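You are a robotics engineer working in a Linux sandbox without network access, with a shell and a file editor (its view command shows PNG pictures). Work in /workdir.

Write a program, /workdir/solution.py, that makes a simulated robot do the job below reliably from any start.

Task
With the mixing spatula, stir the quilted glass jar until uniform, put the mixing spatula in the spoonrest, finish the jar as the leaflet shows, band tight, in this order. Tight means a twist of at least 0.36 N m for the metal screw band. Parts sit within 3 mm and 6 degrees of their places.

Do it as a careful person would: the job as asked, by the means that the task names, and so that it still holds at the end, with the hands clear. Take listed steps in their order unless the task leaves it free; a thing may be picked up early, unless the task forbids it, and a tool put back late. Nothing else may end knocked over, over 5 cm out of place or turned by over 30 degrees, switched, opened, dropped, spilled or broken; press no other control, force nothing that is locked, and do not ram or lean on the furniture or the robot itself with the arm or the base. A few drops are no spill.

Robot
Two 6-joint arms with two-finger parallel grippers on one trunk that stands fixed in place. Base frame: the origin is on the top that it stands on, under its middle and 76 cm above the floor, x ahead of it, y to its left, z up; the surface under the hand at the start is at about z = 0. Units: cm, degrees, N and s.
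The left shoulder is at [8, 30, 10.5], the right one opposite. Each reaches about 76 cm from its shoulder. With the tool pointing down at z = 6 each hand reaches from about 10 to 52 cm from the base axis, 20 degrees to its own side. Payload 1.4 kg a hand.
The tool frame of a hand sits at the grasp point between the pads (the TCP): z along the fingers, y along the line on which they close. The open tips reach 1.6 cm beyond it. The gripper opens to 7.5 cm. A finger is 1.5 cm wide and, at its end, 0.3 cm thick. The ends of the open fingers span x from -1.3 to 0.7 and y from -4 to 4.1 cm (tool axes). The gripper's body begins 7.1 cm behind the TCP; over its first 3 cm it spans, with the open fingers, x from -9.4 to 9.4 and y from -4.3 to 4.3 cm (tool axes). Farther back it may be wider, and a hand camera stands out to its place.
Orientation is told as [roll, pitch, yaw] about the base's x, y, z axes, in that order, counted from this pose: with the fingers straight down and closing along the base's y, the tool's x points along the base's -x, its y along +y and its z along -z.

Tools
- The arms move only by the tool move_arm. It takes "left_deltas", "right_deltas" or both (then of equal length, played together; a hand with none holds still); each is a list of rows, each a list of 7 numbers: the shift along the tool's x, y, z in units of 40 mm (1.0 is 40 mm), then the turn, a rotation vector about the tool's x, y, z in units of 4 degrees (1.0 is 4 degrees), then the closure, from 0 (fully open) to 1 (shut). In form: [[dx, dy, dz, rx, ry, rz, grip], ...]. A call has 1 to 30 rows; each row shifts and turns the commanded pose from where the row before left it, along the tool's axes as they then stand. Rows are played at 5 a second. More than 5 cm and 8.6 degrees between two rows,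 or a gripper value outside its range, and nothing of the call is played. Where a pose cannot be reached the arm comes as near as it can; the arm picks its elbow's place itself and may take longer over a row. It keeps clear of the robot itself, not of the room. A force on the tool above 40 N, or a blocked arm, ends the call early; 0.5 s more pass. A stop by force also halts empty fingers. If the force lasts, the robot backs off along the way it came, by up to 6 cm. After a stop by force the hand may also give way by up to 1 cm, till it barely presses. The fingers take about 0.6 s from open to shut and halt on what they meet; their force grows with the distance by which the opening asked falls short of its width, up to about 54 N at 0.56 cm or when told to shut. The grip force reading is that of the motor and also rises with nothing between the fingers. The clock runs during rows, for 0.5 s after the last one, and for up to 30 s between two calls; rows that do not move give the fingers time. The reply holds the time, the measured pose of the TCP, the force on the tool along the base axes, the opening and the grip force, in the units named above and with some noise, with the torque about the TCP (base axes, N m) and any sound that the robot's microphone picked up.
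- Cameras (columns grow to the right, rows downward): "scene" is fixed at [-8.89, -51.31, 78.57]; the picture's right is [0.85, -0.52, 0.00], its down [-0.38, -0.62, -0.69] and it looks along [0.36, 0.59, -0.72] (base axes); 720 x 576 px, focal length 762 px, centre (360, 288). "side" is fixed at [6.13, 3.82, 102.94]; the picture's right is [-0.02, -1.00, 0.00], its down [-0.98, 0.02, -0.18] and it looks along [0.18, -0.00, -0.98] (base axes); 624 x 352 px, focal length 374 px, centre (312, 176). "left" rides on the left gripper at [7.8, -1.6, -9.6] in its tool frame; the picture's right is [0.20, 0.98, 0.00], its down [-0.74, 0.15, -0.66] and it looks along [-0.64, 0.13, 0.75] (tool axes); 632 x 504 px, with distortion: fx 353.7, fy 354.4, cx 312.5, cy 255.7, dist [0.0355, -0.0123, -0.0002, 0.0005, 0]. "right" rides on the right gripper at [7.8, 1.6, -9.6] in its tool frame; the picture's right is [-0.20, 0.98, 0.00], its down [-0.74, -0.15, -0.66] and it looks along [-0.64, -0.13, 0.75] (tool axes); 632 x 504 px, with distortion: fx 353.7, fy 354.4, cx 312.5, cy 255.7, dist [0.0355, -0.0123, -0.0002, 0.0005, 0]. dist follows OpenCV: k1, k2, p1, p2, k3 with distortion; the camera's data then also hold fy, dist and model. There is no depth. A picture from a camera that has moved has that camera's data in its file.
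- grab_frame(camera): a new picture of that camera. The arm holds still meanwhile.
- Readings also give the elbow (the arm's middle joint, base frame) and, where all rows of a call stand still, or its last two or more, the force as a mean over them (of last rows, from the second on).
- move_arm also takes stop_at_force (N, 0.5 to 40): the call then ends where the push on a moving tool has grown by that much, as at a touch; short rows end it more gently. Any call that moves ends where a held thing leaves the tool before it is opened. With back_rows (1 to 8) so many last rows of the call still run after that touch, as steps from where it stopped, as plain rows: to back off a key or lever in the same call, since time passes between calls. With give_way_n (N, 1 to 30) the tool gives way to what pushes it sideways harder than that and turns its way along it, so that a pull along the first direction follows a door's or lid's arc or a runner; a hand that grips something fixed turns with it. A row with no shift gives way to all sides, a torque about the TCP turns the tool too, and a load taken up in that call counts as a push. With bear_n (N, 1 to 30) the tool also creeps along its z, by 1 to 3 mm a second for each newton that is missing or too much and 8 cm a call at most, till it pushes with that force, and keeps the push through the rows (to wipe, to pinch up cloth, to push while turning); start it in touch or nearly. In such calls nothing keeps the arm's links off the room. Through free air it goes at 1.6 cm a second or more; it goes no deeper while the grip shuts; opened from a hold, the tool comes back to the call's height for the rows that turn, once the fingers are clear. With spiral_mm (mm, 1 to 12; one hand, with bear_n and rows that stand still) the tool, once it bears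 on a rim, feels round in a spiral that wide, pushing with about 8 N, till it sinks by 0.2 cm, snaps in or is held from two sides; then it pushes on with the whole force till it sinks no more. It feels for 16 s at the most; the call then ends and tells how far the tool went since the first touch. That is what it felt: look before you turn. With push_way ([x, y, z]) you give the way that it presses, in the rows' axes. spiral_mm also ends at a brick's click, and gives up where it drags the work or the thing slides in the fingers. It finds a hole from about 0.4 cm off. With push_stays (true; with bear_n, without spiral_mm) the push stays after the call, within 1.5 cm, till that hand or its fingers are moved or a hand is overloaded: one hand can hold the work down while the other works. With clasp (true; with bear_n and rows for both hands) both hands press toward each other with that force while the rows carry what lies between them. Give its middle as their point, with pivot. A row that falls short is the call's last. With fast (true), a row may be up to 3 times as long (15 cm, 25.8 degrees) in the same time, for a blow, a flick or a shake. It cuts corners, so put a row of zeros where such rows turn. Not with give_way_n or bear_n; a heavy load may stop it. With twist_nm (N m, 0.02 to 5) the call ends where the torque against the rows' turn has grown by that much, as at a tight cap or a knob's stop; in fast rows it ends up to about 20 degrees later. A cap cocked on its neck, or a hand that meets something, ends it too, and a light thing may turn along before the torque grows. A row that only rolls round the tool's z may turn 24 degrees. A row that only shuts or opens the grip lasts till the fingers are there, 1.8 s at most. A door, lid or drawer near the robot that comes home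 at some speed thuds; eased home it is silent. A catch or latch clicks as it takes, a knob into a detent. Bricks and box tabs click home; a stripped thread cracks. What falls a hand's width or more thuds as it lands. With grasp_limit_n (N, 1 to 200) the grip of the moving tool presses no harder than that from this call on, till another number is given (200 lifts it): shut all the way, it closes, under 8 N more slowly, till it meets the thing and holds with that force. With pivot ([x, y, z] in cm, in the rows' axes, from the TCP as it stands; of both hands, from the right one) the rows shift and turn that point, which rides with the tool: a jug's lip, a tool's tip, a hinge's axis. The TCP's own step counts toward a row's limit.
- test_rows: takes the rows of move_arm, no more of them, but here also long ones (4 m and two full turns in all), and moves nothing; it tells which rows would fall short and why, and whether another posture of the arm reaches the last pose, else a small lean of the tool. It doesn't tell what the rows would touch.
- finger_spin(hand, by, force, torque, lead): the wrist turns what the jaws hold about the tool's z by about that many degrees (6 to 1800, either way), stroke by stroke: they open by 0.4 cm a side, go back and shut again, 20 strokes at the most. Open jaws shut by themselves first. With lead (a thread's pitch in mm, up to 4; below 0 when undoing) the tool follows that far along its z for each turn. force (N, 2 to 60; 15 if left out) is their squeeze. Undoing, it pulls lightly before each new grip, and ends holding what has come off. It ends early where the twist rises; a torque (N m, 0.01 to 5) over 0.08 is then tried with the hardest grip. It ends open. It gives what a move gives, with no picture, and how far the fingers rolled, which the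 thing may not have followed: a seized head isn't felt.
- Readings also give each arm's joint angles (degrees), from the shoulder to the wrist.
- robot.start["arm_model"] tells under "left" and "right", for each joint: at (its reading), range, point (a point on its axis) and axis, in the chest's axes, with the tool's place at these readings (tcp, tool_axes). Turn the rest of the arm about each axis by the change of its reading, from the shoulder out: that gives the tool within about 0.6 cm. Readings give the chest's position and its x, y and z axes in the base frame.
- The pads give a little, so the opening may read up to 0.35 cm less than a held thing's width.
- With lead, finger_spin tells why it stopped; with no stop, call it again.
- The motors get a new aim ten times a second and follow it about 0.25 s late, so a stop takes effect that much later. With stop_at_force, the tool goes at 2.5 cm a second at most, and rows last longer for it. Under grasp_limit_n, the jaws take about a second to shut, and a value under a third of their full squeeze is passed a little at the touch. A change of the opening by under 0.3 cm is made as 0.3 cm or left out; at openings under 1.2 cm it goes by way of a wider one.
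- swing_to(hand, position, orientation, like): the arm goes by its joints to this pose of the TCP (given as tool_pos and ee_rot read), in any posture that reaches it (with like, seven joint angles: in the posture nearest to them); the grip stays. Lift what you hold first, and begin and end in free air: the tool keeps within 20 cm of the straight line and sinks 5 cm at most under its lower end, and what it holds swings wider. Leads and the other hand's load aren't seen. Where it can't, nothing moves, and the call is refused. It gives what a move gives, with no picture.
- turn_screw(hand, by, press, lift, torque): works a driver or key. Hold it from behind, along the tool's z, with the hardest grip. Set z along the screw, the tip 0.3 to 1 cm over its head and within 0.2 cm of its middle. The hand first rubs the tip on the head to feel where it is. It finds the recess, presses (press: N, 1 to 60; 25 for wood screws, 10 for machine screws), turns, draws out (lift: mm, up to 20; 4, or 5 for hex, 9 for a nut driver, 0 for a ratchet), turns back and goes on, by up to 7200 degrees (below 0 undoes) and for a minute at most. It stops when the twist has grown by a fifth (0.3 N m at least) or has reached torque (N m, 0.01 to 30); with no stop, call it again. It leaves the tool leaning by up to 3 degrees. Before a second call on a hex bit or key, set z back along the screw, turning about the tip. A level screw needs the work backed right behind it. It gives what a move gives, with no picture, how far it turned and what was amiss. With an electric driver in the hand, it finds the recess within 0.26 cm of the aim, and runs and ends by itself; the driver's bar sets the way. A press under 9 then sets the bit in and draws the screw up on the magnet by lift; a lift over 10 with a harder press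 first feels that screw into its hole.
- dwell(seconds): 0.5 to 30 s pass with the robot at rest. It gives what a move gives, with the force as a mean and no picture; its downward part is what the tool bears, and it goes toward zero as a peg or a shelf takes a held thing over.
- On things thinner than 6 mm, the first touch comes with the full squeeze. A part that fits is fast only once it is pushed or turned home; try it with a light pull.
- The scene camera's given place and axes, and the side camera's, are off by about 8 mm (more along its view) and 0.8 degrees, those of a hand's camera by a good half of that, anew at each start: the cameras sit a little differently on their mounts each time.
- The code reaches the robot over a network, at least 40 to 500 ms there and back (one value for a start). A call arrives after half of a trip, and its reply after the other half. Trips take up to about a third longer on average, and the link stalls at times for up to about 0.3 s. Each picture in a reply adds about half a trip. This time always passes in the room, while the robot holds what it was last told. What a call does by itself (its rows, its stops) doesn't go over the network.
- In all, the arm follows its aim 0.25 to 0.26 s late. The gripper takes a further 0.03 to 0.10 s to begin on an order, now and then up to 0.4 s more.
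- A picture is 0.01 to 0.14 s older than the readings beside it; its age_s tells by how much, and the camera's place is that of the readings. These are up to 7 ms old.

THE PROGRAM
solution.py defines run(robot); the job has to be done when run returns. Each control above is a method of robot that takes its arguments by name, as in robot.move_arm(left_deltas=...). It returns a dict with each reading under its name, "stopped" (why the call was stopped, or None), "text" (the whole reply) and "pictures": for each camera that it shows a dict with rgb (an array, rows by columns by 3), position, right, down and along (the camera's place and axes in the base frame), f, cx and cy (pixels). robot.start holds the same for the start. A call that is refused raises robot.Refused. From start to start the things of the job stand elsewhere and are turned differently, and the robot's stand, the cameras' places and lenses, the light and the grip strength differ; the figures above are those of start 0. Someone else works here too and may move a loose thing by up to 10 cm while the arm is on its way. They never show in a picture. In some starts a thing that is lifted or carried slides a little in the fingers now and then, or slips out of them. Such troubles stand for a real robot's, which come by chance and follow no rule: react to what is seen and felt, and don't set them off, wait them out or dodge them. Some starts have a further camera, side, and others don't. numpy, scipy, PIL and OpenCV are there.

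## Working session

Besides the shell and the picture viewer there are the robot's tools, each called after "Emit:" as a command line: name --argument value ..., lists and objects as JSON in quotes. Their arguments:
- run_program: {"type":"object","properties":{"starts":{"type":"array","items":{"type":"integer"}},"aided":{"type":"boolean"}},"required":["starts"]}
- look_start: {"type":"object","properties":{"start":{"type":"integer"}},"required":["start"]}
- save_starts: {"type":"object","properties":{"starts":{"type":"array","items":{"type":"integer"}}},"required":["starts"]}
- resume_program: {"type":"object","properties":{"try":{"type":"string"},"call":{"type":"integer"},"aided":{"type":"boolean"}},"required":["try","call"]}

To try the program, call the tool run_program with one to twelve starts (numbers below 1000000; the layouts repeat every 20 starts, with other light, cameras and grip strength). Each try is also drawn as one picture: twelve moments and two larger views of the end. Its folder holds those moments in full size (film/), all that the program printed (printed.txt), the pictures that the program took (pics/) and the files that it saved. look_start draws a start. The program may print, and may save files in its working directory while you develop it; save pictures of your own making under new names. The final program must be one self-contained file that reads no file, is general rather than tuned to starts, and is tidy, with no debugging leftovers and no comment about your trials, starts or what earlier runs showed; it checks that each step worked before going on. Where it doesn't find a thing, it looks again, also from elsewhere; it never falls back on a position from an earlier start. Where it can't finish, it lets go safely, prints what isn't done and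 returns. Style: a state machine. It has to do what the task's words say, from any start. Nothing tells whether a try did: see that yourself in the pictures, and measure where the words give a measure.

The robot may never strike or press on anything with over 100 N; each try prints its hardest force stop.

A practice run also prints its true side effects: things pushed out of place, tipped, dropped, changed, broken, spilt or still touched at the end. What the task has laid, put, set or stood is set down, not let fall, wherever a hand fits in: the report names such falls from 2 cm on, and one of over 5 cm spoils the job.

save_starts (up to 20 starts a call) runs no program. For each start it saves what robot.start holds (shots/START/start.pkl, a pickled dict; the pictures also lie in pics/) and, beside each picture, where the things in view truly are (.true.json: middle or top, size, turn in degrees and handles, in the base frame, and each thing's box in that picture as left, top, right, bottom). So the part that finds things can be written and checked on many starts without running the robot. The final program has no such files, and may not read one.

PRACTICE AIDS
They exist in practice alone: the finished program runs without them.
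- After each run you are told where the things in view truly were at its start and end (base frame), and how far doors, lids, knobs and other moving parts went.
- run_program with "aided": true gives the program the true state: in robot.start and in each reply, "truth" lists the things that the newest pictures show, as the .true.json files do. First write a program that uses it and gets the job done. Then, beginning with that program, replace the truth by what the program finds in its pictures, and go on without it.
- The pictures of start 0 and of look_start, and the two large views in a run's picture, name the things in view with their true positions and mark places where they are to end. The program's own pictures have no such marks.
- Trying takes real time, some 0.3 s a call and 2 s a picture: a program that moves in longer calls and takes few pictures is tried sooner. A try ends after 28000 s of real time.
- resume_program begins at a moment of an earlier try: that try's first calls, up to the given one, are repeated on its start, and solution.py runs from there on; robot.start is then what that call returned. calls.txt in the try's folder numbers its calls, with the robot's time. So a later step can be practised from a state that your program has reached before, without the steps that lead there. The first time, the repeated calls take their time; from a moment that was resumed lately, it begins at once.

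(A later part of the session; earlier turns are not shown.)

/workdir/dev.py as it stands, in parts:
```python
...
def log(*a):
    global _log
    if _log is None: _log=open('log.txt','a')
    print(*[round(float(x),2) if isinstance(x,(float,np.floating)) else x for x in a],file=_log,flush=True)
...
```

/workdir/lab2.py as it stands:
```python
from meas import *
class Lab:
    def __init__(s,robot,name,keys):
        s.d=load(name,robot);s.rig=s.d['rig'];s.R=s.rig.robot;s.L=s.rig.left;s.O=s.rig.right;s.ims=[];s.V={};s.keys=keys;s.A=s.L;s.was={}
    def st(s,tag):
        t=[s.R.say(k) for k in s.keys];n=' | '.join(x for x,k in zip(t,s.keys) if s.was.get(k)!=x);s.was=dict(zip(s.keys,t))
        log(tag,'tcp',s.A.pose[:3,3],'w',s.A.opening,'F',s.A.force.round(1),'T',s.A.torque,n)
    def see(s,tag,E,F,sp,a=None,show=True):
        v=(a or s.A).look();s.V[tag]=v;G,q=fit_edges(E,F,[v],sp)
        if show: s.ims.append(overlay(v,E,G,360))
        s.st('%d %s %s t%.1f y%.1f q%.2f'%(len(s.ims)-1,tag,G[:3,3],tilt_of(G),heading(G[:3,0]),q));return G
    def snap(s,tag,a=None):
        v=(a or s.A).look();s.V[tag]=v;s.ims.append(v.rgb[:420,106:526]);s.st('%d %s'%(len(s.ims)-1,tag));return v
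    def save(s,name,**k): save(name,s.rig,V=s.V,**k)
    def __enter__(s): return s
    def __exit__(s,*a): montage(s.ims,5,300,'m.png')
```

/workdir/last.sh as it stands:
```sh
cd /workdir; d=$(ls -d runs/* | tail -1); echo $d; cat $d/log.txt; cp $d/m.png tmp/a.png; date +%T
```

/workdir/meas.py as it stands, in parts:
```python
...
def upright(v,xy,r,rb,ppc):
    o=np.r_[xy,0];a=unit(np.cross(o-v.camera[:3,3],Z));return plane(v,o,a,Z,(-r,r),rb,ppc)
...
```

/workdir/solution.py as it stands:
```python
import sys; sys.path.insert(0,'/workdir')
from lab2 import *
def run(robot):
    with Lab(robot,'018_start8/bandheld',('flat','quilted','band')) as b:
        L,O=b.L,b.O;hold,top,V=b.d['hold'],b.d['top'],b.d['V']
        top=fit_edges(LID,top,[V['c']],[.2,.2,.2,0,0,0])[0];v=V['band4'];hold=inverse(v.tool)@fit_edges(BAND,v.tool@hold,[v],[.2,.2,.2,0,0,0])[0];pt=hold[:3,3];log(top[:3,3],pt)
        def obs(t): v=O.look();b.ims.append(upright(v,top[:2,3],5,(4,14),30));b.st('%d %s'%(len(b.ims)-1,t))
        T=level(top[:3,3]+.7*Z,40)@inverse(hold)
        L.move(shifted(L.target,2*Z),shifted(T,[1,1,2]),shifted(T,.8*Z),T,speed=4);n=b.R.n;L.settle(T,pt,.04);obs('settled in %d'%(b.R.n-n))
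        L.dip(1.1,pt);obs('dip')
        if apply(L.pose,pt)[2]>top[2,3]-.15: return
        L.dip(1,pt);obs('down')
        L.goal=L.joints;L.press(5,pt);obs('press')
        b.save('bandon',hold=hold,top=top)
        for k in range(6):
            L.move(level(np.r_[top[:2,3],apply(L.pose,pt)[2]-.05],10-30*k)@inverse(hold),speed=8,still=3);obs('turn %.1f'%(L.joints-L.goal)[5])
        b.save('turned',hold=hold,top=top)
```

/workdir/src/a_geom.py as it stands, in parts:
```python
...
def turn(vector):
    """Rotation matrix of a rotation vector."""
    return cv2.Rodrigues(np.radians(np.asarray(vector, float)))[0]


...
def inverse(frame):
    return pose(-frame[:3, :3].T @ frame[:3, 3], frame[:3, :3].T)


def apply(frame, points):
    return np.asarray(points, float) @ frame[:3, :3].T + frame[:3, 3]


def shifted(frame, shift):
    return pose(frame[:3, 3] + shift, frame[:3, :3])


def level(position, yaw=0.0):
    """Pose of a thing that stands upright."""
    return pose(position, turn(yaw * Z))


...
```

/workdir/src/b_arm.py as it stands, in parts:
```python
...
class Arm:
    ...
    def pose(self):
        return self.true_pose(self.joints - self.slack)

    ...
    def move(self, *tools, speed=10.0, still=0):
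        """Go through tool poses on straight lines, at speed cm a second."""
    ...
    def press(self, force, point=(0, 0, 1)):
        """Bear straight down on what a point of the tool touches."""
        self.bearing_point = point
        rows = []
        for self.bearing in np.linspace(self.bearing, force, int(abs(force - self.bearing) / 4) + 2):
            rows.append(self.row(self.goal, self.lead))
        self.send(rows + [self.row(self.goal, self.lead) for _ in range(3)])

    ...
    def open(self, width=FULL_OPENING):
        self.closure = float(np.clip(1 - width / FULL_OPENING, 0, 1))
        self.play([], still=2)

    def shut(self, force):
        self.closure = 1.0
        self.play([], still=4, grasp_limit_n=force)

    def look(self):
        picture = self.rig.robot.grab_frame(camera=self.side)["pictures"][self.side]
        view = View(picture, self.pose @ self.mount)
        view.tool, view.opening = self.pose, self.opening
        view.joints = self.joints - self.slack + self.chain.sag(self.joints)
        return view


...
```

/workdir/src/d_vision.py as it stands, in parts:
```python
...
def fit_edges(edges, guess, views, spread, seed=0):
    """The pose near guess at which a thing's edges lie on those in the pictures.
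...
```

```bash
cd /workdir && bash last.sh; cat meas.py; cat dry.py; cat src/c_calib.py; ls runs
```

```text
runs/023_start8
[30.77  5.15 10.13] [-0.02  0.01  2.02]
0 settled in 2 tcp [30.78  5.1  12.73] w 7.18 F [0.3 1.7 0.1] T [-0.02 -0.01  0.  ] flat [31.1, 5.2, 10.2] y-86.0 t0 | quilted [31.1, 5.1, 5.1] y-90.0 t0 | band [31.2, 5.2, 11.6] y0.0 t1
1 dip tcp [30.82  5.03 12.17] w 7.18 F [-0.9  0.6  3.5] T [ 0.08  0.04 -0.04] band [31.2, 5.2, 11.1] y0.0 t1
18:49:12
from dev import *
def closeups():
    rig=load('006_start8/cal')['rig'];out=[]
    for d in pickle.load(open('/workdir/runs/004_start8/data.pkl','rb'))['data']:
        arm=getattr(rig,d['side']);arm.note(d['r']);v=View(d['pic'],arm.pose@arm.mount);v.tool=arm.pose;v.opening=arm.opening;out.append(v)
    return out
def plane(v,o,a,b,ra,rb,ppc,grid=1):
    A,B=np.meshgrid(np.arange(ra[0],ra[1],1/ppc),np.arange(rb[1],rb[0],-1/ppc))
    uv=v.project(np.array(o)+A[...,None]*a+B[...,None]*b).astype(np.float32)
    im=cv2.remap(v.rgb,uv[...,0],uv[...,1],cv2.INTER_CUBIC)
    if grid:
      for x in np.arange(np.ceil(ra[0]),ra[1],grid):
        for y in np.arange(np.ceil(rb[0]),rb[1],grid): cv2.circle(im,(int(round((x-ra[0])*ppc)),int(round((rb[1]-y)*ppc))),1,(255,0,0),-1)
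        cv2.putText(im,'%g'%x,(int((x-ra[0])*ppc)-5,im.shape[0]-4),0,.35,(255,255,0),1)
      for y in np.arange(np.ceil(rb[0]),rb[1],grid): cv2.putText(im,'%g'%y,(2,int((rb[1]-y)*ppc)+4),0,.35,(255,255,0),1)
    return im
def upright(v,xy,r,rb,ppc):
    o=np.r_[xy,0];a=unit(np.cross(o-v.camera[:3,3],Z));return plane(v,o,a,Z,(-r,r),rb,ppc)
def row(ims,path='tmp/a.png'):
    def h(ims):
        H=max(i.shape[0] for i in ims);return np.hstack([np.pad(i,((0,H-i.shape[0]+4),(0,4),(0,0))) for i in ims])
    rows=[h(r) for r in (ims if isinstance(ims[0],list) else [ims])];W=max(r.shape[1] for r in rows)
    cv2.imwrite('/workdir/'+path,np.vstack([np.pad(r,((0,0),(0,W-r.shape[1]),(0,0))) for r in rows])[:,:,::-1])
def overlay(v,edges,frame,size=420,pad=25):
    eye=apply(inverse(frame),v.camera[:3,3]);P=v.project(apply(frame,np.vstack([e.seen_from(eye)[0] for e in edges])))
    Q=np.clip(P,0,(632,504));c=(Q.min(0)+Q.max(0))/2;h=(Q.max(0)-Q.min(0)).max()/2+pad;s=size/2/h
    im=cv2.warpAffine(v.rgb,np.array([[s,0,size/2-s*c[0]],[0,s,size/2-s*c[1]]]),(size,size),flags=cv2.INTER_CUBIC)
    ok=sample(clear_mask(v),P[None],cv2.INTER_NEAREST)[0]
    for p,o in zip((P-c)*s+size/2,ok):
        if abs(p).max()<5000: cv2.circle(im,tuple((p*16).astype(int)),12,(255,0,0) if o else (0,80,255),-1,cv2.LINE_AA,4)
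    return im
def rzmap(items,rr,zz,ppc=80,arc=(0,180)):
    Rg,Zg=np.meshgrid(np.arange(*rr,1/ppc),np.arange(zz[1],zz[0],-1/ppc));tot=0;n=1e-6
    for v,F in items:
        im=cv2.GaussianBlur(np.log(v.rgb+np.float32(25)),(0,0),.7);g=np.sqrt(((cv2.Sobel(im,5,1,0)/8)**2+(cv2.Sobel(im,5,0,1)/8)**2).mean(2));g=g/(g+.06);m=np.float32(clear_mask(v))
        h=heading(apply(inverse(F),v.camera[:3,3]))
        for a in np.arange(-175,180,10):
            if not arc[0]<=abs(a)<=arc[1]: continue
            uv=v.project(apply(F,Rg[...,None]*direction(a+h)+Zg[...,None]*Z));w=sample(m,uv).min();tot=tot+w*sample(g,uv,cv2.INTER_CUBIC);n+=w
    im=tot/n;im=cv2.applyColorMap(np.uint8(255*(im-im.min())/np.ptp(im)),cv2.COLORMAP_TURBO)[:,:,::-1].copy()
    for r in np.arange(np.ceil(rr[0]*2)/2,rr[1],.5):
        for z in np.arange(np.ceil(zz[0]*2)/2,zz[1],.5):
            p=(int((r-rr[0])*ppc),int((zz[1]-z)*ppc));cv2.circle(im,p,1,(255,255,255),-1)
            if r%1==0 and z%1==0: cv2.putText(im,'%g,%g'%(r,z),p,0,.35,(255,255,255),1)
    return im
def radial(items,z,rr,arc,y=0):
    r=np.arange(*rr,.02);tot=0;n=1e-6
    for v,F in items:
        im=cv2.GaussianBlur(np.log(v.rgb+np.float32(25)),(0,0),.6);m=np.float32(clear_mask(v));e=apply(inverse(F),v.camera[:3,3])-Y*y
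        a=np.arange(-177.5,180,5);a=np.radians(a[(abs(a)>=arc[0])&(abs(a)<=arc[1])]+heading(e))
        uv=v.project(apply(F,np.stack([np.outer(np.cos(a),r),np.outer(np.sin(a),r)+y,np.full((len(a),len(r)),z)],-1)))
        g=np.linalg.norm(np.gradient(sample(im,uv,cv2.INTER_CUBIC),axis=1),axis=2)/1.73/np.linalg.norm(np.gradient(uv,axis=1),axis=2);g=g/(g+.04);w=sample(m,uv).min(1);tot=tot+w@g;n+=w.sum()
    p=tot/n;k=[i for i in range(1,len(r)-1) if p[i]>p[i-1] and p[i]>=p[i+1]];k=sorted(sorted(k,key=lambda i:-p[i])[:5])
    return ' '.join('%.2f(%d)'%(r[i],100*p[i]) for i in k)
"""kinematic dry run of solution.py"""
import os,runpy
from dev import *
class Fake:
    class Refused(Exception): pass
    def __init__(s): s.start=pickle.load(open('/workdir/shots/8/start.pkl','rb'));s.t=0;s.adopt(Rig(s))
    def adopt(s,rig):
        s.c={a.side:a.chain for a in(rig.left,rig.right)};s.q={a.side:a.goal.copy() for a in(rig.left,rig.right)};s.w={a.side:a.opening for a in(rig.left,rig.right)}
        s.aim={a.side:a.chain.forward(a.goal) if a.aim is None else a.aim for a in(rig.left,rig.right)}
    def rep(s):
        r=dict(stopped=None,t=s.t)
        for k in s.c:
            T=s.c[k].forward(s.q[k]);r.update({k+'_tool_pos':T[:3,3],k+'_ee_rot':Rotation.from_matrix(T[:3,:3]@DOWN).as_euler('xyz',degrees=True),k+'_joint angles':np.insert(s.q[k],2,0),k+'_wrist_force':[0,0,0],k+'_wrist_torque':[0,0,0],k+'_grip_width':s.w[k],k+'_grip_force':0})
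        return r
    def move_arm(s,**kw):
        for k in s.c:
            for row in kw.get(k+'_deltas',[]):
                row=np.array(row)
                if np.linalg.norm(row[:3])*4>5 or np.linalg.norm(row[3:6])*4>8.6: raise s.Refused('row too long %s'%row)
                s.aim[k]=s.aim[k]@pose(row[:3]*4,turn(row[3:6]*4));q=s.c[k].solve(s.aim[k],s.q[k]);s.q[k]=np.clip(s.q[k],q-FRICTION,q+FRICTION);s.w[k]=7.5*(1-row[6]);s.t+=.2
        s.t+=.9;return s.rep()
    def swing_to(s,hand,position,orientation,like):
        s.aim[hand]=pose(position,Rotation.from_euler('xyz',orientation,degrees=True).as_matrix()@DOWN);return s.rep()
    def dwell(s,seconds): return s.rep()
    def grab_frame(s,camera): return dict(stopped=None,pictures={camera:{**s.start['pictures'][camera],'rgb':np.full_like(s.start['pictures'][camera]['rgb'],128)}})
os.makedirs('/tmp/dry',exist_ok=True);os.chdir('/tmp/dry');open('log.txt','w')
f=Fake();runpy.run_path('/workdir/solution.py')['run'](f);print('dry ok',round(f.t),'s')
# ---------------------------------------------------------------- calibration

def fingertip_pixels(views, mount):
    """Where the open fingertips show; the rest blurs away in the mean of the views."""
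    mean = np.mean([view.grey / np.percentile(view.grey, 75) for view in views], 0)
    local = apply(inverse(mount), FINGERTIPS)
    found = []
    for guess in local[:, :2] / local[:, 2:] * views[0].focal + views[0].centre:
        left, top = (guess - (75, 65)).astype(int)
        patch = cv2.resize(mean[top:top + 170, left:left + 150], None, fx=4, fy=4,
                           interpolation=cv2.INTER_CUBIC)
        dark = patch < 0.55 * np.percentile(patch, 5) + 0.45 * np.percentile(patch, 70)
        dark = cv2.morphologyEx(dark.astype(np.uint8), cv2.MORPH_OPEN, np.ones((5, 5), np.uint8))
        _, labels, stats, _ = cv2.connectedComponentsWithStats(dark)
        rows, columns = np.nonzero(labels == 1 + stats[1:, cv2.CC_STAT_AREA].argmax())
        end = rows < rows.min() + 12
        found.append((np.array([columns[end].mean(), rows[end].mean()]) - 1.5) / 4 + (left, top))
    return np.array(found)


def matched_rays(views):
    """Features seen in two views: both views' numbers and both rays."""
    sift = cv2.SIFT_create(1800, contrastThreshold=0.015, enable_precise_upscale=True)
    features = []
    for view in views:
        keys, codes = sift.detectAndCompute(view.grey, None)
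        if len(keys) < 10:
            features.append(None)
            continue
        features.append((view.local_rays([key.pt for key in keys]),
                         np.sqrt(codes / codes.sum(1, keepdims=True)),
                         np.array([key.size for key in keys])))
    matches = []
    for a, b in itertools.combinations(range(len(views)), 2):
        if features[a] is None or features[b] is None:
            continue
        (rays_a, codes_a, sizes_a), (rays_b, codes_b, sizes_b) = features[a], features[b]
        likeness = codes_a @ codes_b.T
        i, j = np.arange(len(codes_a)), likeness.argmax(1)
        best, mutual = likeness[i, j], likeness.argmax(0)[j] == i
        likeness[i, j] = -1
        keep = mutual & (1 - best < 0.6 * (1 - likeness.max(1)))
        keep &= np.linalg.norm(rays_a - rays_b[j], axis=1) > 0.02
        blur = np.maximum(1, (sizes_a + sizes_b[j]) / 8)
        matches.append(np.c_[np.full(len(i), a), np.full(len(i), b), rays_a, rays_b[j], blur][keep])
    matches = np.vstack(matches)
    return (matches[:, 0].astype(int), matches[:, 1].astype(int),
            matches[:, 2:5], matches[:, 5:8], matches[:, 8])


def calibrate(arms, views_of):
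    """Find each arm's joint offsets and camera mount from its own pictures.

    They are right when the rays to a feature meet from all views, and the
    fingertips show where the camera should see them.
    """
    views = [view for arm in arms for view in views_of[arm]]
    owners = [k for k, arm in enumerate(arms) for _ in views_of[arm]]
    first, second, rays_a, rays_b, blur = matched_rays(views)
    tips = [views_of[arm][0].local_rays(fingertip_pixels(views_of[arm], arm.stated_mount))
            for arm in arms]
    focal = views[0].focal[0]
    spread = np.r_[np.tile([3, 1, 1, 3, 3, 3, 0.6, 0.6, 0.6, 0.6, 0.6, 0.6], len(arms)),
                   np.tile([0.03, 0.03, 0.03, 0.07, 0.07, 0.07], len(views))]

    def unpack(x):
        per_arm, per_view = x[:12 * len(arms)].reshape(-1, 12), x[12 * len(arms):].reshape(-1, 6)
        mounts = [arm.stated_mount @ pose(v[6:9], turn(v[9:])) for arm, v in zip(arms, per_arm)]
        return per_arm[:, :6], mounts, per_view

    def cameras(x):
        offsets, mounts, jitters = unpack(x)
        return np.array([arms[k].chain.forward(view.joints + offsets[k]) @ mounts[k]
                         @ pose(jitter[:3], turn(jitter[3:]))
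                         for k, view, jitter in zip(owners, views, jitters)])

    def misses(x):
        frames = cameras(x)
        a = np.einsum("nij,nj->ni", frames[first, :3, :3], rays_a)
        b = np.einsum("nij,nj->ni", frames[second, :3, :3], rays_b)
        base = unit(frames[second, :3, 3] - frames[first, :3, 3])
        across_a, across_b = np.cross(base, a), np.cross(base, b)
        scale = np.sqrt((across_a ** 2).sum(1) + (across_b ** 2).sum(1))
        tip_misses = [unit(apply(inverse(mount), FINGERTIPS)) - seen
                      for mount, seen in zip(unpack(x)[1], tips)]
        return focal * np.r_[(across_a * b).sum(1) / scale / blur, np.ravel(tip_misses)]

    x = np.zeros(len(spread))
    for tolerance in (30, 15, 8, 4, 2, 1, 0.7, 0.5):
        miss = misses(x)
        jacobian = np.array([(misses(x + 0.01 * step) - miss) / 0.01 for step in np.diag(spread)]).T
        step = np.zeros(len(x))
        for _ in range(6):
            weight = 1 / (1 + ((miss + jacobian @ step) / tolerance) ** 2) ** 2 / 0.3 ** 2
            weight[len(first):] = 1 / (0.5 ** 2 + (miss + jacobian @ step)[len(first):] ** 2 / 9)
            step = -np.linalg.solve(jacobian.T * weight @ jacobian + np.eye(len(x)),
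                                    jacobian.T @ (weight * miss) + x / spread)
        x += step * spread
    agreeing = np.abs(misses(x)[:len(first)]) < 0.7
    offsets, mounts, _ = unpack(x)
    for k, arm in enumerate(arms):
        own = (np.array(owners)[first] == k) & (np.array(owners)[second] == k)
        arm.offsets, arm.mount, arm.support = offsets[k], mounts[k], (agreeing & own).sum()
    for k, view, camera in zip(owners, views, cameras(x)):
        view.camera, view.tool = camera, camera @ inverse(mounts[k])
    return misses(x)[len(first):]


002_start8
003_start0
003_start13
003_start8
004_start8
005_start8
006_start0
006_start13
006_start8
007_start8
008_start8
009_start8
010_start8
011_start8
012_start8
013_start8
014_start8
015_start8
016_start8
017_start8
018_start8
019_start8
020_start8
021_start8
022_start8
023_start8
```

View /workdir/tmp/a.png

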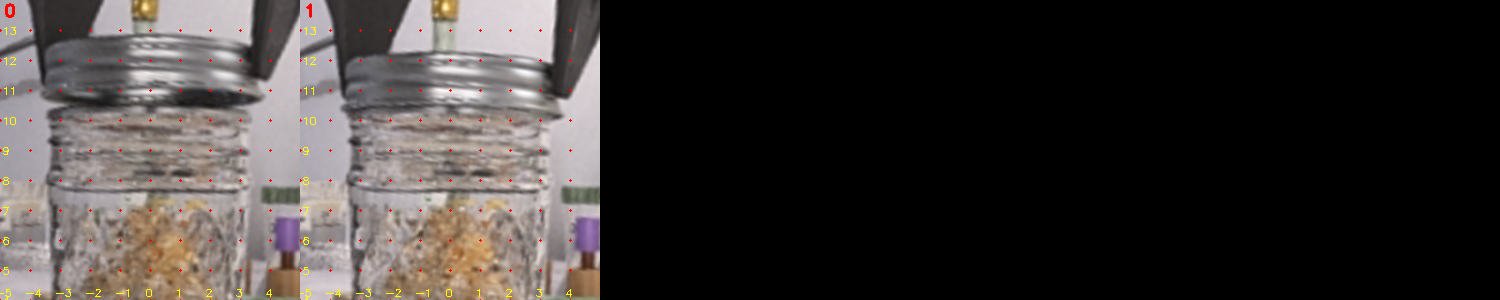

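View /workdir/start0/pics/000_scene.png

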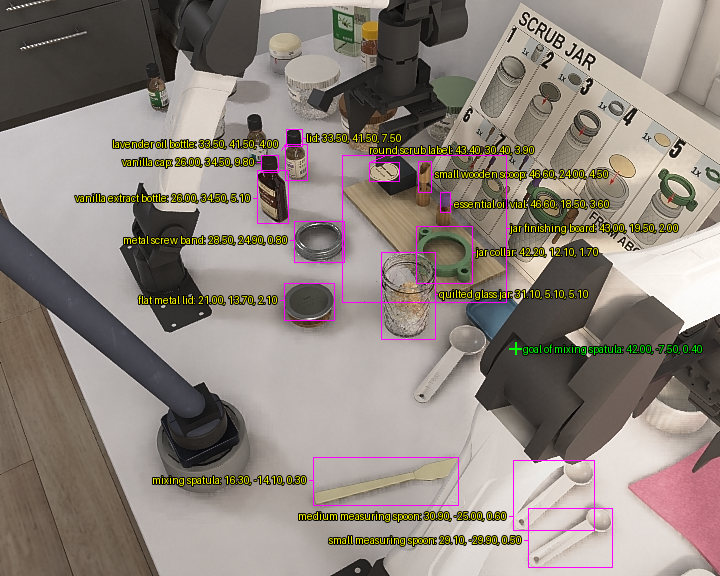

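```bash
cd /workdir && cat > solution.py <<'EOF'
import sys; sys.path.insert(0,'/workdir')
from lab2 import *
def run(robot):
    with Lab(robot,'018_start8/bandheld',('flat','quilted','band')) as b:
        L,O=b.L,b.O;hold,top,V=b.d['hold'],b.d['top'],b.d['V']
        top=fit_edges(LID,top,[V['c']],[.2,.2,.2,0,0,0])[0];v=V['band4'];hold=inverse(v.tool)@fit_edges(BAND,v.tool@hold,[v],[.2,.2,.2,0,0,0])[0];pt=hold[:3,3];log(top[:3,3],pt)
        def obs(t): v=O.look();b.ims.append(upright(v,top[:2,3],5,(4,14),30));b.st('%d %s z%.2f'%(len(b.ims)-1,t,apply(L.pose,pt)[2]-top[2,3]))
        def B(th,rim,depth): return level(top[:3,3],40)@pose((-rim,0,-depth),turn(-th*Y))@pose((3.45,0,0))@inverse(hold)
        L.move(shifted(L.target,2*Z),B(15,3.8,-1.5),B(15,3.8,.45),speed=3,still=1);obs('low')
        L.move(B(15,3.2,.45),speed=1,still=1);obs('hook')
        L.move(B(7,3.2,.5),B(0,3.25,.5),speed=1,still=1);obs('level')
        L.move(B(0,3.45,.6),speed=1,still=1);obs('centre')
        L.dip(.8,pt);obs('dip')
        if apply(L.pose,pt)[2]>top[2,3]-.15: return
        L.goal=L.joints;L.press(5,pt);obs('press')
        b.save('bandon',hold=hold,top=top)
        for k in range(4):
            L.move(level(np.r_[top[:2,3],apply(L.pose,pt)[2]-.05],10-30*k)@inverse(hold),speed=8,still=3);obs('turn %.1f'%(L.joints-L.goal)[5])
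        b.save('turned',hold=hold,top=top)
EOF
python dry.py
```

```text
saved bandon call 144
saved turned call 152
dry ok 24 s
```

Emit:
resume_program --try "018_start8" --call 132 --aided true

```text
start 8: the program ran to its end; ended at 248 s after 20 calls; force stops 0; side effects: scrub jar/cap is still touched; picture: runs/024_start8/film.png
truly, at the start (base frame, cm): mixing spatula middle [24.7, -13.4, 0.3], turned -8.0 degrees; quilted glass jar middle [31.1, 5.1, 5.1], turned -90.0 degrees; spoonrest inside top [42.0, -7.5, 0.4], turned -90.0 degrees; flat metal lid middle [26.0, 14.8, 2.1], turned -86.0 degrees; round scrub label middle [42.6, 30.9, 3.9], turned -88.0 degrees; jar collar middle [41.9, 12.6, 1.7], turned -88.0 degrees; small wooden scoop middle [46.0, 24.6, 4.5], turned -88.0 degrees; essential oil vial middle [46.1, 19.1, 3.6], turned -88.0 degrees; metal screw band middle [28.5, 24.9, 0.8], turned -60.0 degrees; jar finishing board middle [42.5, 20.0, 2.0], turned -88.0 degrees; lid middle [33.5, 41.5, 7.5], turned -80.0 degrees; vanilla cap middle [26.0, 34.5, 9.8], turned -78.0 degrees; medium measuring spoon middle [30.9, -25.0, 0.6], turned 7.0 degrees; small measuring spoon middle [29.1, -29.9, 0.5], turned -2.0 degrees; lavender oil bottle middle [33.5, 41.5, 4.0], turned -80.0 degrees; vanilla extract bottle middle [26.0, 34.5, 5.1], turned -78.0 degrees
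truly, at the end (base frame, cm): mixing spatula middle [24.7, -13.4, 0.3], turned -8.0 degrees; quilted glass jar middle [30.6, 5.2, 5.1], turned -169.0 degrees; spoonrest inside top [42.0, -7.5, 0.4], turned -90.0 degrees; flat metal lid middle [30.6, 5.2, 10.2], turned -169.0 degrees; round scrub label middle [42.6, 30.9, 3.9], turned -88.0 degrees; jar collar middle [41.9, 12.6, 1.7], turned -88.0 degrees; small wooden scoop middle [46.0, 24.6, 4.5], turned -88.0 degrees; essential oil vial middle [46.1, 19.1, 3.6], turned -88.0 degrees; metal screw band middle [30.6, 5.2, 10.2], turned -123.0 degrees; large measuring spoon middle [31.5, -4.2, 0.9], turned 20.0 degrees; wooden lid rest middle [26.0, 14.8, 1.0], turned -86.0 degrees; medium measuring spoon middle [30.9, -25.0, 0.6], turned 7.0 degrees; spoonrest middle [42.0, -7.5, 0.6], turned -90.0 degrees; small measuring spoon middle [29.1, -29.9, 0.5], turned -2.0 degrees; jar finishing board middle [42.5, 20.0, 2.0], turned -88.0 degrees; jar leaflet middle [59.5, 7.6, 13.3], turned -90.0 degrees
saved bandon call 144
saved turned call 152
```

```bash
cd /workdir && bash last.sh
```

```text
runs/024_start8
[30.77  5.15 10.13] [-0.02  0.01  2.02]
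0 low z0.33 tcp [29.95  4.48 12.4 ] w 7.18 F [ 0.6 -1.7  1.1] T [-0.01  0.02 -0.03] flat [31.1, 5.2, 10.2] y-86.0 t0 | quilted [31.1, 5.1, 5.1] y-90.0 t0 | band [30.6, 4.8, 11.3] y-1.0 t15
1 hook z0.28 tcp [30.37  4.85 12.36] w 7.18 F [ 0.5 -1.4  0. ] T [0.04 0.02 0.02] flat [31.1, 5.3, 10.2] y-86.0 t0 | quilted [31.1, 5.2, 5.1] y-90.0 t0 | band [31.0, 5.2, 11.3] y-2.0 t15
2 level z-0.53 tcp [30.79  5.14 11.62] w 7.18 F [-0.4 -0.8  0.9] T [0.04 0.02 0.03] flat [31.1, 5.2, 10.2] y-86.0 t0 | quilted [31.1, 5.1, 5.1] y-90.0 t0 | band [31.2, 5.3, 10.5] y-1.0 t1
3 centre z-0.51 tcp [30.82  5.08 11.64] w 7.16 F [0.  0.3 0.5] T [-0.01 -0.01 -0.05] flat [31.2, 5.2, 10.3] y-90.0 t1 | quilted [31.3, 5.3, 5.1] y-90.0 t1 | band [31.2, 5.2, 10.5] y-2.0 t1
4 dip z-0.73 tcp [30.82  5.13 11.42] w 7.16 F [-0.9  1.4  4. ] T [0.16 0.03 0.03] flat [31.2, 5.3, 10.2] y-90.0 t0 | quilted [31.2, 5.3, 5.1] y-90.0 t0 | band [31.2, 5.3, 10.3] y-2.0 t0
5 press z-0.79 tcp [30.88  5.2  11.36] w 7.16 F [-0.6  0.4  5.3] T [ 0.13  0.03 -0.01] 
saved bandon call 144
6 turn 0.5 z-0.82 tcp [30.62  5.19 11.33] w 7.16 F [-1.1  0.4  4.3] T [0.09 0.09 0.05] flat [30.9, 5.3, 10.2] y-114.0 t0 | quilted [30.9, 5.3, 5.1] y-115.0 t0 | band [30.9, 5.3, 10.3] y-32.0 t0
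7 turn 0.4 z-0.80 tcp [30.66  5.06 11.35] w 7.16 F [-1.2  1.4  4.7] T [0.   0.01 0.05] flat [31.0, 5.3, 10.2] y-139.0 t0 | quilted [31.0, 5.3, 5.1] y-139.0 t0 | band [31.0, 5.3, 10.3] y-62.0 t0
8 turn 0.6 z-0.85 tcp [30.59  5.   11.3 ] w 7.16 F [-1.3  0.6  4.2] T [-0.02  0.13  0.05] flat [30.8, 5.1, 10.2] y-152.0 t0 | quilted [30.8, 5.1, 5.1] y-153.0 t0 | band [30.8, 5.1, 10.3] y-92.0 t0
9 turn 0.4 z-0.85 tcp [30.41  5.03 11.3 ] w 7.16 F [-0.  -1.8  6.3] T [ 0.03 -0.01  0.04] flat [30.6, 5.2, 10.2] y-169.0 t0 | quilted [30.6, 5.2, 5.1] y-169.0 t0 | band [30.6, 5.2, 10.2] y-123.0 t0
saved turned call 152
18:52:50
```

View /workdir/tmp/a.png

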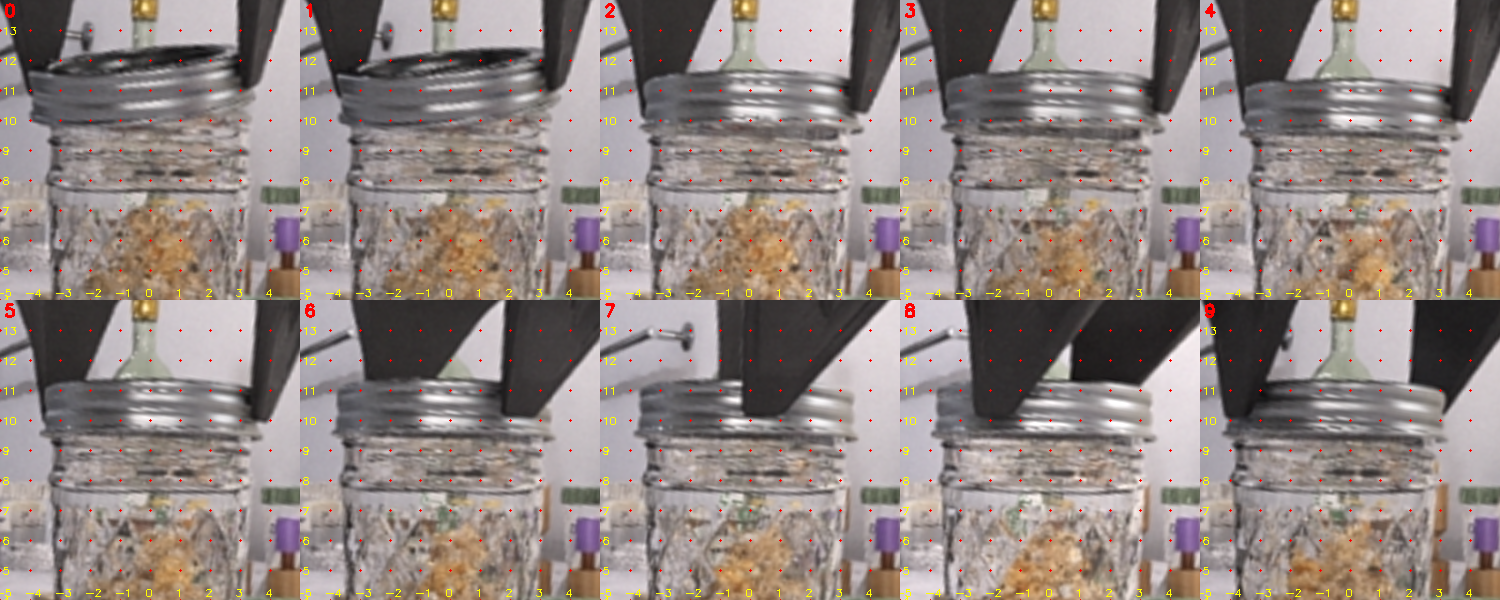

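```bash
cd /workdir
cat > solution.py <<'EOF'
import sys; sys.path.insert(0,'/workdir')
from lab2 import *
def run(robot):
    with Lab(robot,'024_start8/bandon',('quilted','band')) as b:
        L,O=b.L,b.O;hold,top,V=b.d['hold'],b.d['top'],b.d['V'];pt=hold[:3,3]
        def obs(t): v=O.look();b.ims.append(upright(v,top[:2,3],5,(-1,14),20));b.st('%d %s z%.2f'%(len(b.ims)-1,t,apply(L.pose,pt)[2]-top[2,3]))
        yaw=40
        for f in (12,20,30):
            L.press(f,pt);obs('press %d'%f)
            for k in range(2):
                yaw-=25
                L.move(level(np.r_[top[:2,3],apply(L.pose,pt)[2]-.03],yaw)@inverse(hold),speed=4,still=3);obs('turn %.1f'%(L.joints-L.goal)[5])
EOF
python dry.py
```

```text
dry ok 24 s
```

Emit:
resume_program --try "024_start8" --call 144 --aided true

```text
start 8: the program ran to its end; ended at 264 s after 18 calls; force stops 0; side effects: scrub jar/cap is still touched; picture: runs/025_start8/film.png
truly, at the start (base frame, cm): mixing spatula middle [24.7, -13.4, 0.3], turned -8.0 degrees; quilted glass jar middle [31.1, 5.1, 5.1], turned -90.0 degrees; spoonrest inside top [42.0, -7.5, 0.4], turned -90.0 degrees; flat metal lid middle [26.0, 14.8, 2.1], turned -86.0 degrees; round scrub label middle [42.6, 30.9, 3.9], turned -88.0 degrees; jar collar middle [41.9, 12.6, 1.7], turned -88.0 degrees; small wooden scoop middle [46.0, 24.6, 4.5], turned -88.0 degrees; essential oil vial middle [46.1, 19.1, 3.6], turned -88.0 degrees; metal screw band middle [28.5, 24.9, 0.8], turned -60.0 degrees; jar finishing board middle [42.5, 20.0, 2.0], turned -88.0 degrees; lid middle [33.5, 41.5, 7.5], turned -80.0 degrees; vanilla cap middle [26.0, 34.5, 9.8], turned -78.0 degrees; medium measuring spoon middle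 [30.9, -25.0, 0.6], turned 7.0 degrees; small measuring spoon middle [29.1, -29.9, 0.5], turned -2.0 degrees; lavender oil bottle middle [33.5, 41.5, 4.0], turned -80.0 degrees; vanilla extract bottle middle [26.0, 34.5, 5.1], turned -78.0 degrees
truly, at the end (base frame, cm): mixing spatula middle [24.7, -13.4, 0.3], turned -8.0 degrees; quilted glass jar middle [31.1, 5.2, 5.1], turned -96.0 degrees; spoonrest inside top [42.0, -7.5, 0.4], turned -90.0 degrees; flat metal lid middle [31.0, 5.2, 10.2], turned -95.0 degrees; round scrub label middle [42.6, 30.9, 3.9], turned -88.0 degrees; jar collar middle [41.9, 12.6, 1.7], turned -88.0 degrees; small wooden scoop middle [46.0, 24.6, 4.5], turned -88.0 degrees; essential oil vial middle [46.1, 19.1, 3.6], turned -88.0 degrees; metal screw band middle [31.0, 5.2, 10.1], turned -152.0 degrees; large measuring spoon middle [31.5, -4.2, 0.9], turned 20.0 degrees; wooden lid rest middle [26.0, 14.8, 1.0], turned -86.0 degrees; medium measuring spoon middle [30.9, -25.0, 0.6], turned 7.0 degrees; spoonrest middle [42.0, -7.5, 0.6], turned -90.0 degrees; small measuring spoon middle [29.1, -29.9, 0.5], turned -2.0 degrees; jar finishing board middle [42.5, 20.0, 2.0], turned -88.0 degrees; jar leaflet middle [59.5, 7.6, 13.3], turned -90.0 degrees
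```

```bash
cd /workdir && bash last.sh
```

```text
runs/025_start8
0 press 12 z-0.91 tcp [30.91  5.23 11.24] w 7.16 F [-1.2 -0.1 12. ] T [ 0.25 -0.03 -0.02] quilted [31.2, 5.3, 5.1] y-90.0 t0 | band [31.2, 5.3, 10.3] y-2.0 t0
1 turn 0.6 z-0.94 tcp [30.83  5.17 11.21] w 7.16 F [ 0.  -0.2 13.9] T [0.2  0.18 0.01] quilted [31.1, 5.2, 5.1] y-93.0 t0 | band [31.1, 5.2, 10.3] y-27.0 t0
2 turn 0.9 z-0.97 tcp [30.81  5.08 11.18] w 7.16 F [-0.2  0.2 11.8] T [0.16 0.12 0.05] quilted [31.1, 5.2, 5.1] y-94.0 t0 | band [31.1, 5.2, 10.2] y-52.0 t0
3 press 20 z-1.03 tcp [30.82  5.04 11.12] w 7.16 F [-0.8  0.  20. ] T [-0.05 -0.05  0.07] 
4 turn 0.6 z-1.09 tcp [30.74  4.95 11.07] w 7.16 F [ 0.1 -0.2 19.8] T [0.11 0.01 0.1 ] quilted [31.1, 5.2, 5.1] y-95.0 t0 | band [31.1, 5.2, 10.2] y-77.0 t0
5 turn 0.4 z-1.13 tcp [30.72  4.96 11.03] w 7.16 F [ 1.  -0.4 19.9] T [-0.14  0.2   0.07] band [31.1, 5.2, 10.1] y-102.0 t0
6 press 30 z-1.35 tcp [30.63  5.   10.8 ] w 7.16 F [ 0.1  0.5 28. ] T [-0.13  0.2   0.06] 
7 turn 0.5 z-1.47 tcp [30.49  4.91 10.68] w 7.16 F [ 1.1  0.3 29.1] T [-0.1   0.25  0.07] band [31.1, 5.2, 10.1] y-127.0 t0
8 turn 0.3 z-1.66 tcp [30.46  4.98 10.49] w 7.16 F [ 1.5 -1.3 29.2] T [0.14 0.42 0.05] quilted [31.1, 5.2, 5.1] y-96.0 t0 | band [31.0, 5.2, 10.1] y-152.0 t0
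18:58:14
```

View /workdir/tmp/a.png

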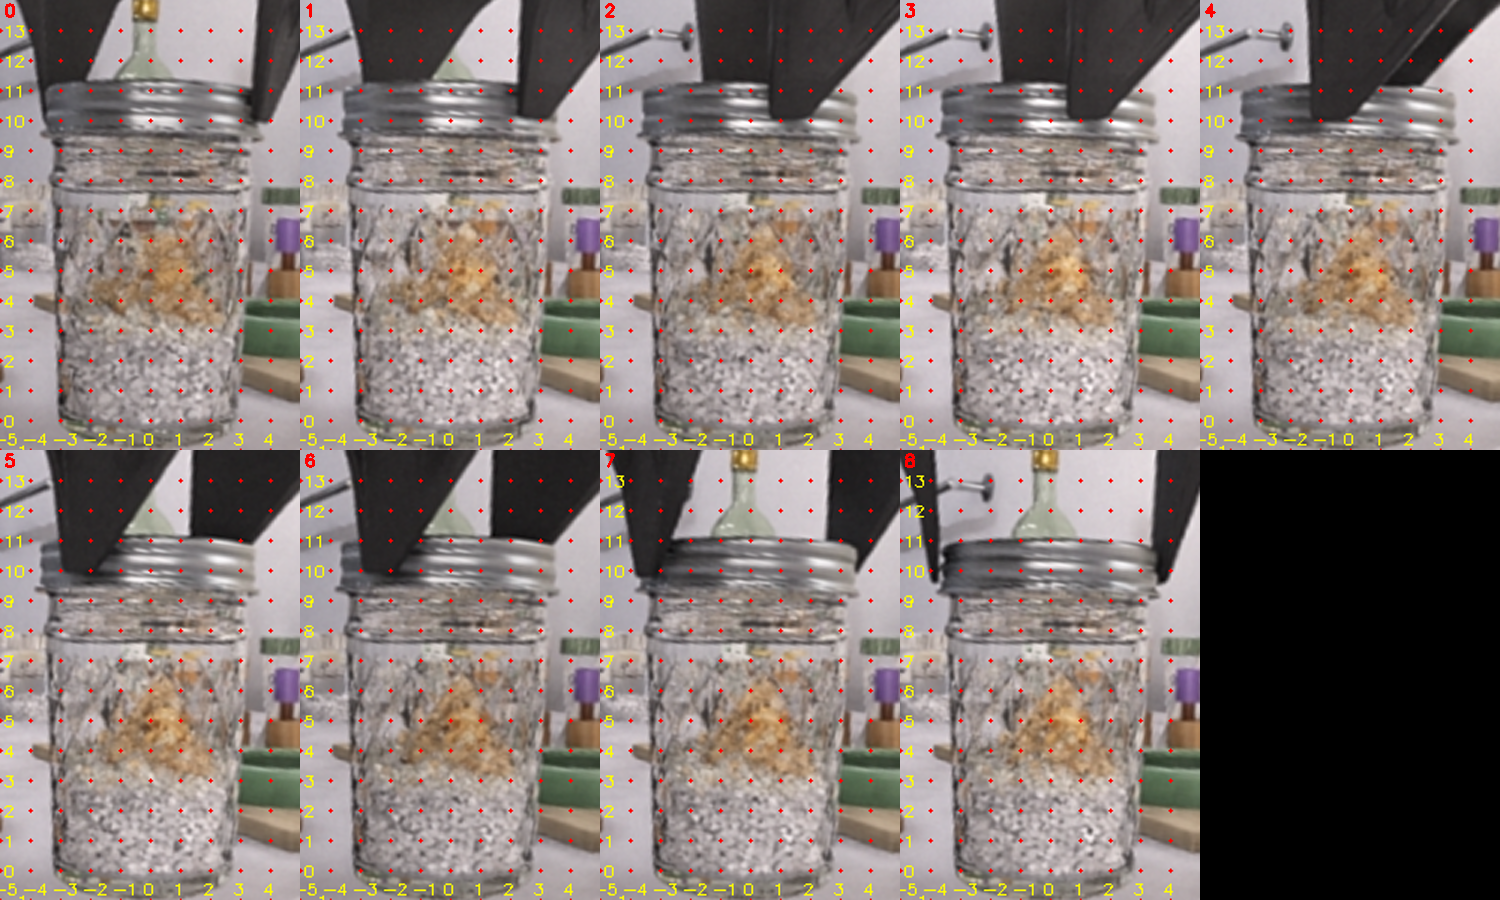

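```bash
cd /workdir && cat > solution.py <<'EOF'
import sys; sys.path.insert(0,'/workdir')
from lab2 import *
def run(robot):
    with Lab(robot,'024_start8/bandon',('quilted','band')) as b:
        L,O=b.L,b.O;hold,top,V=b.d['hold'],b.d['top'],b.d['V'];pt=hold[:3,3]
        def obs(t,show=False):
            v=O.look()
            if show: b.ims.append(upright(v,top[:2,3],5,(4,14),30))
            b.st('%d %s z%.2f'%(len(b.ims)-1,t,apply(L.pose,pt)[2]-top[2,3]))
        def at(z,yaw): return level(np.r_[top[:2,3],z],yaw)@inverse(hold)
        z=apply(L.pose,pt)[2]
        for s in range(2):
            L.press(15,pt)
            L.move(*[at(z-.635*k*50/360,40-50*k) for k in (1,2,3)],speed=8,still=2);obs('stroke',1)
            z-=.635*150/360
            L.press(0,pt);L.open();obs('open')
            L.move(at(z+2,-110),at(z+2,-35),at(z+2,40),at(z,40),speed=8,still=1);obs('back',1)
            L.shut(54);obs('shut')
        L.press(15,pt)
        b.save('third',hold=hold,top=top,z=z)
        yaw=40;f=15
        for k in range(14):
            yaw-=(40 if k<2 else 10)
            L.move(at(apply(L.pose,pt)[2]-.02,yaw),speed=4,still=3);obs('turn %d lag %.1f'%(yaw,(L.joints-L.goal)[5]),k%4==1)
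            if L.torque[2]>.14 and f<35: f+=5;L.press(f,pt)
EOF
python dry.py
```

```text
saved third call 167
dry ok 82 s
```

Emit:
resume_program --try "024_start8" --call 144 --aided true

```text
start 8: the program crashed; ended at 311 s after 39 calls; force stops 0; side effects: scrub jar/cap is still touched; picture: runs/026_start8/film.png
truly, at the start (base frame, cm): mixing spatula middle [24.7, -13.4, 0.3], turned -8.0 degrees; quilted glass jar middle [31.1, 5.1, 5.1], turned -90.0 degrees; spoonrest inside top [42.0, -7.5, 0.4], turned -90.0 degrees; flat metal lid middle [26.0, 14.8, 2.1], turned -86.0 degrees; round scrub label middle [42.6, 30.9, 3.9], turned -88.0 degrees; jar collar middle [41.9, 12.6, 1.7], turned -88.0 degrees; small wooden scoop middle [46.0, 24.6, 4.5], turned -88.0 degrees; essential oil vial middle [46.1, 19.1, 3.6], turned -88.0 degrees; metal screw band middle [28.5, 24.9, 0.8], turned -60.0 degrees; jar finishing board middle [42.5, 20.0, 2.0], turned -88.0 degrees; lid middle [33.5, 41.5, 7.5], turned -80.0 degrees; vanilla cap middle [26.0, 34.5, 9.8], turned -78.0 degrees; medium measuring spoon middle [30.9, -25.0, 0.6], turned 7.0 degrees; small measuring spoon middle [29.1, -29.9, 0.5], turned -2.0 degrees; lavender oil bottle middle [33.5, 41.5, 4.0], turned -80.0 degrees; vanilla extract bottle middle [26.0, 34.5, 5.1], turned -78.0 degrees
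truly, at the end (base frame, cm): mixing spatula middle [24.7, -13.4, 0.3], turned -8.0 degrees; quilted glass jar middle [29.8, 2.9, 5.6], turned 93.0 degrees; spoonrest inside top [42.0, -7.5, 0.4], turned -90.0 degrees; flat metal lid middle [31.6, 3.2, 10.5], turned 103.0 degrees; round scrub label middle [42.6, 30.9, 3.9], turned -88.0 degrees; jar collar middle [41.9, 12.6, 1.7], turned -88.0 degrees; small wooden scoop middle [46.0, 24.6, 4.5], turned -88.0 degrees; essential oil vial middle [46.1, 19.1, 3.6], turned -88.0 degrees; metal screw band middle [31.4, 3.2, 10.1], turned -81.0 degrees; large measuring spoon middle [31.5, -4.2, 0.9], turned 20.0 degrees; medium measuring spoon middle [30.9, -25.0, 0.6], turned 7.0 degrees; wooden lid rest middle [26.0, 14.8, 1.0], turned -86.0 degrees; spoonrest middle [42.0, -7.5, 0.6], turned -90.0 degrees; small measuring spoon middle [29.1, -29.9, 0.5], turned -2.0 degrees; jar finishing board middle [42.5, 20.0, 2.0], turned -88.0 degrees; jar leaflet middle [59.5, 7.6, 13.3], turned -90.0 degrees
saved third call 167
Traceback (most recent call last):
  File "solution.py", line 24, in run
    L.move(at(apply(L.pose,pt)[2]-.02,yaw),speed=4,still=3);obs('turn %d lag %.1f'%(yaw,(L.joints-L.goal)[5]),k%4==1)
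    ~~~~~~^^^^^^^^^^^^^^^^^^^^^^^^^^^^^^^^^^^^^^^^^^^^^^^^^
  File "/workdir/src/b_arm.py", line 250, in move
    self.follow(path, still)
    ~~~~~~~~~~~^^^^^^^^^^^^^
  File "/workdir/src/b_arm.py", line 240, in follow
    self.play(path, still)
    ~~~~~~~~~^^^^^^^^^^^^^
  File "/workdir/src/b_arm.py", line 196, in play
    self.send(rows, **options)
    ~~~~~~~~~^^^^^^^^^^^^^^^^^
  File "/workdir/src/b_arm.py", line 217, in send
    raise Stopped(f"the {self.side} arm stopped: {reply['stopped'] or 'out of reach'}")
core.Stopped: the left arm stopped: stopped in row 4 (left hand): the held thing left the tool; the commanded pose is now the measured one
```

```bash
cd /workdir && bash last.sh
```

```text
runs/026_start8
0 stroke z-1.12 tcp [30.63  4.95 11.03] w 7.16 F [ 0.9 -1.1 15.4] T [0.03 0.35 0.01] quilted [31.1, 5.2, 5.1] y-93.0 t1 | band [31.1, 5.2, 10.1] y-152.0 t1
0 open z-0.95 tcp [30.72  5.04 11.2 ] w 7.51 F [ 0.2  0.1 -0.1] T [-0.02  0.02  0.  ] quilted [31.2, 5.2, 5.1] y-93.0 t0 | band [31.2, 5.2, 10.1] y-153.0 t0
1 back z-0.30 tcp [31.18  4.81 11.85] w 7.51 F [ 1.2 -0.9  4. ] T [-0.02 -0.09 -0.02] quilted [31.4, 5.0, 5.2] y-94.0 t3 | band [31.6, 4.8, 10.2] y-153.0 t3
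1 shut z-0.26 tcp [31.14  4.75 11.89] w 7.07 F [ 1.3 -1.3  4.5] T [-0.01 -0.1  -0.03] quilted [31.5, 5.0, 5.2] y-91.0 t3 | band [31.7, 4.9, 10.2] y-149.0 t3
2 stroke z-0.54 tcp [30.61  5.15 11.61] w 7.07 F [ 0.2  0.1 18.2] T [0.03 0.35 0.02] quilted [31.5, 5.0, 5.3] y-123.0 t7 | band [31.0, 5.2, 10.1] y62.0 t7
2 open z-0.36 tcp [30.68  5.24 11.79] w 7.51 F [0.2 0.  2.1] T [0.   0.09 0.03] quilted [31.5, 5.0, 5.4] y-123.0 t8 | band [30.9, 5.2, 10.1] y61.0 t8
3 back z-0.37 tcp [31.11  4.63 11.78] w 7.51 F [ 1.  -0.9  4.3] T [-0.11 -0.11 -0.02] quilted [32.3, 4.4, 5.2] y-123.0 t4 | band [32.5, 4.1, 10.0] y61.0 t4
3 shut z-0.46 tcp [30.71  5.04 11.69] w 0.76 F [ 0.1 -0.1  4.8] T [0.06 0.05 0.01] quilted [33.4, 2.6, 5.2] y-130.0 t3 | band [33.3, 2.7, 10.0] y56.0 t3
saved third call 167
3 turn 0 lag 0.1 z-0.61 tcp [31.27  5.01 11.54] w 0.76 F [-0.5  1.4 14.5] T [-0.11 -0.01  0.06] quilted [32.0, 1.6, 5.2] y-169.0 t3 | band [31.9, 1.9, 10.0] y16.0 t3
4 turn -40 lag 0.2 z-0.64 tcp [31.66  4.5  11.51] w 0.74 F [ 1.5  0.6 14.4] T [-0.13  0.08  0.06] quilted [30.3, 1.5, 5.3] y151.0 t6 | band [30.3, 2.1, 10.1] y-24.0 t6
4 turn -50 lag 0.3 z-0.62 tcp [31.76  4.29 11.52] w 0.74 F [ 1.6  0.5 15.8] T [-0.12  0.13  0.06] quilted [29.8, 1.6, 5.3] y141.0 t7 | band [29.9, 2.2, 10.1] y-34.0 t7
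4 turn -60 lag 0.0 z-0.64 tcp [31.88  4.07 11.51] w 0.72 F [ 2.4 -1.  13.8] T [-0.11  0.11  0.07] quilted [29.4, 1.8, 5.4] y130.0 t8 | band [29.7, 2.4, 10.1] y-44.0 t8
4 turn -70 lag -0.2 z-0.73 tcp [32.26  3.89 11.41] w 0.65 F [ 3.  -0.8 13.8] T [-0.08  0.07  0.07] quilted [29.4, 2.2, 5.5] y120.0 t11 | band [30.0, 2.9, 10.2] y-55.0 t11
5 turn -80 lag 0.1 z-0.69 tcp [32.38  3.67 11.45] w 0.65 F [ 2.6 -1.6 13.4] T [-0.15  0.12  0.01] quilted [29.1, 2.4, 5.5] y110.0 t11 | band [29.8, 3.0, 10.2] y-65.0 t11
5 turn -90 lag -0.2 z-0.75 tcp [32.38  3.36 11.39] w 0.65 F [ 2.4 -1.7 12.8] T [-0.09  0.04  0.06] quilted [29.0, 2.7, 5.5] y99.0 t12 | band [29.8, 3.2, 10.2] y-75.0 t12
# 182 move_arm stopped in row 4 (left hand): the held thing left the tool; the commanded pose is now the measured one {'stopped in row 4 (left hand)': 'the held thing left the tool; the commanded pose is now the measured one'}
19:10:30
```

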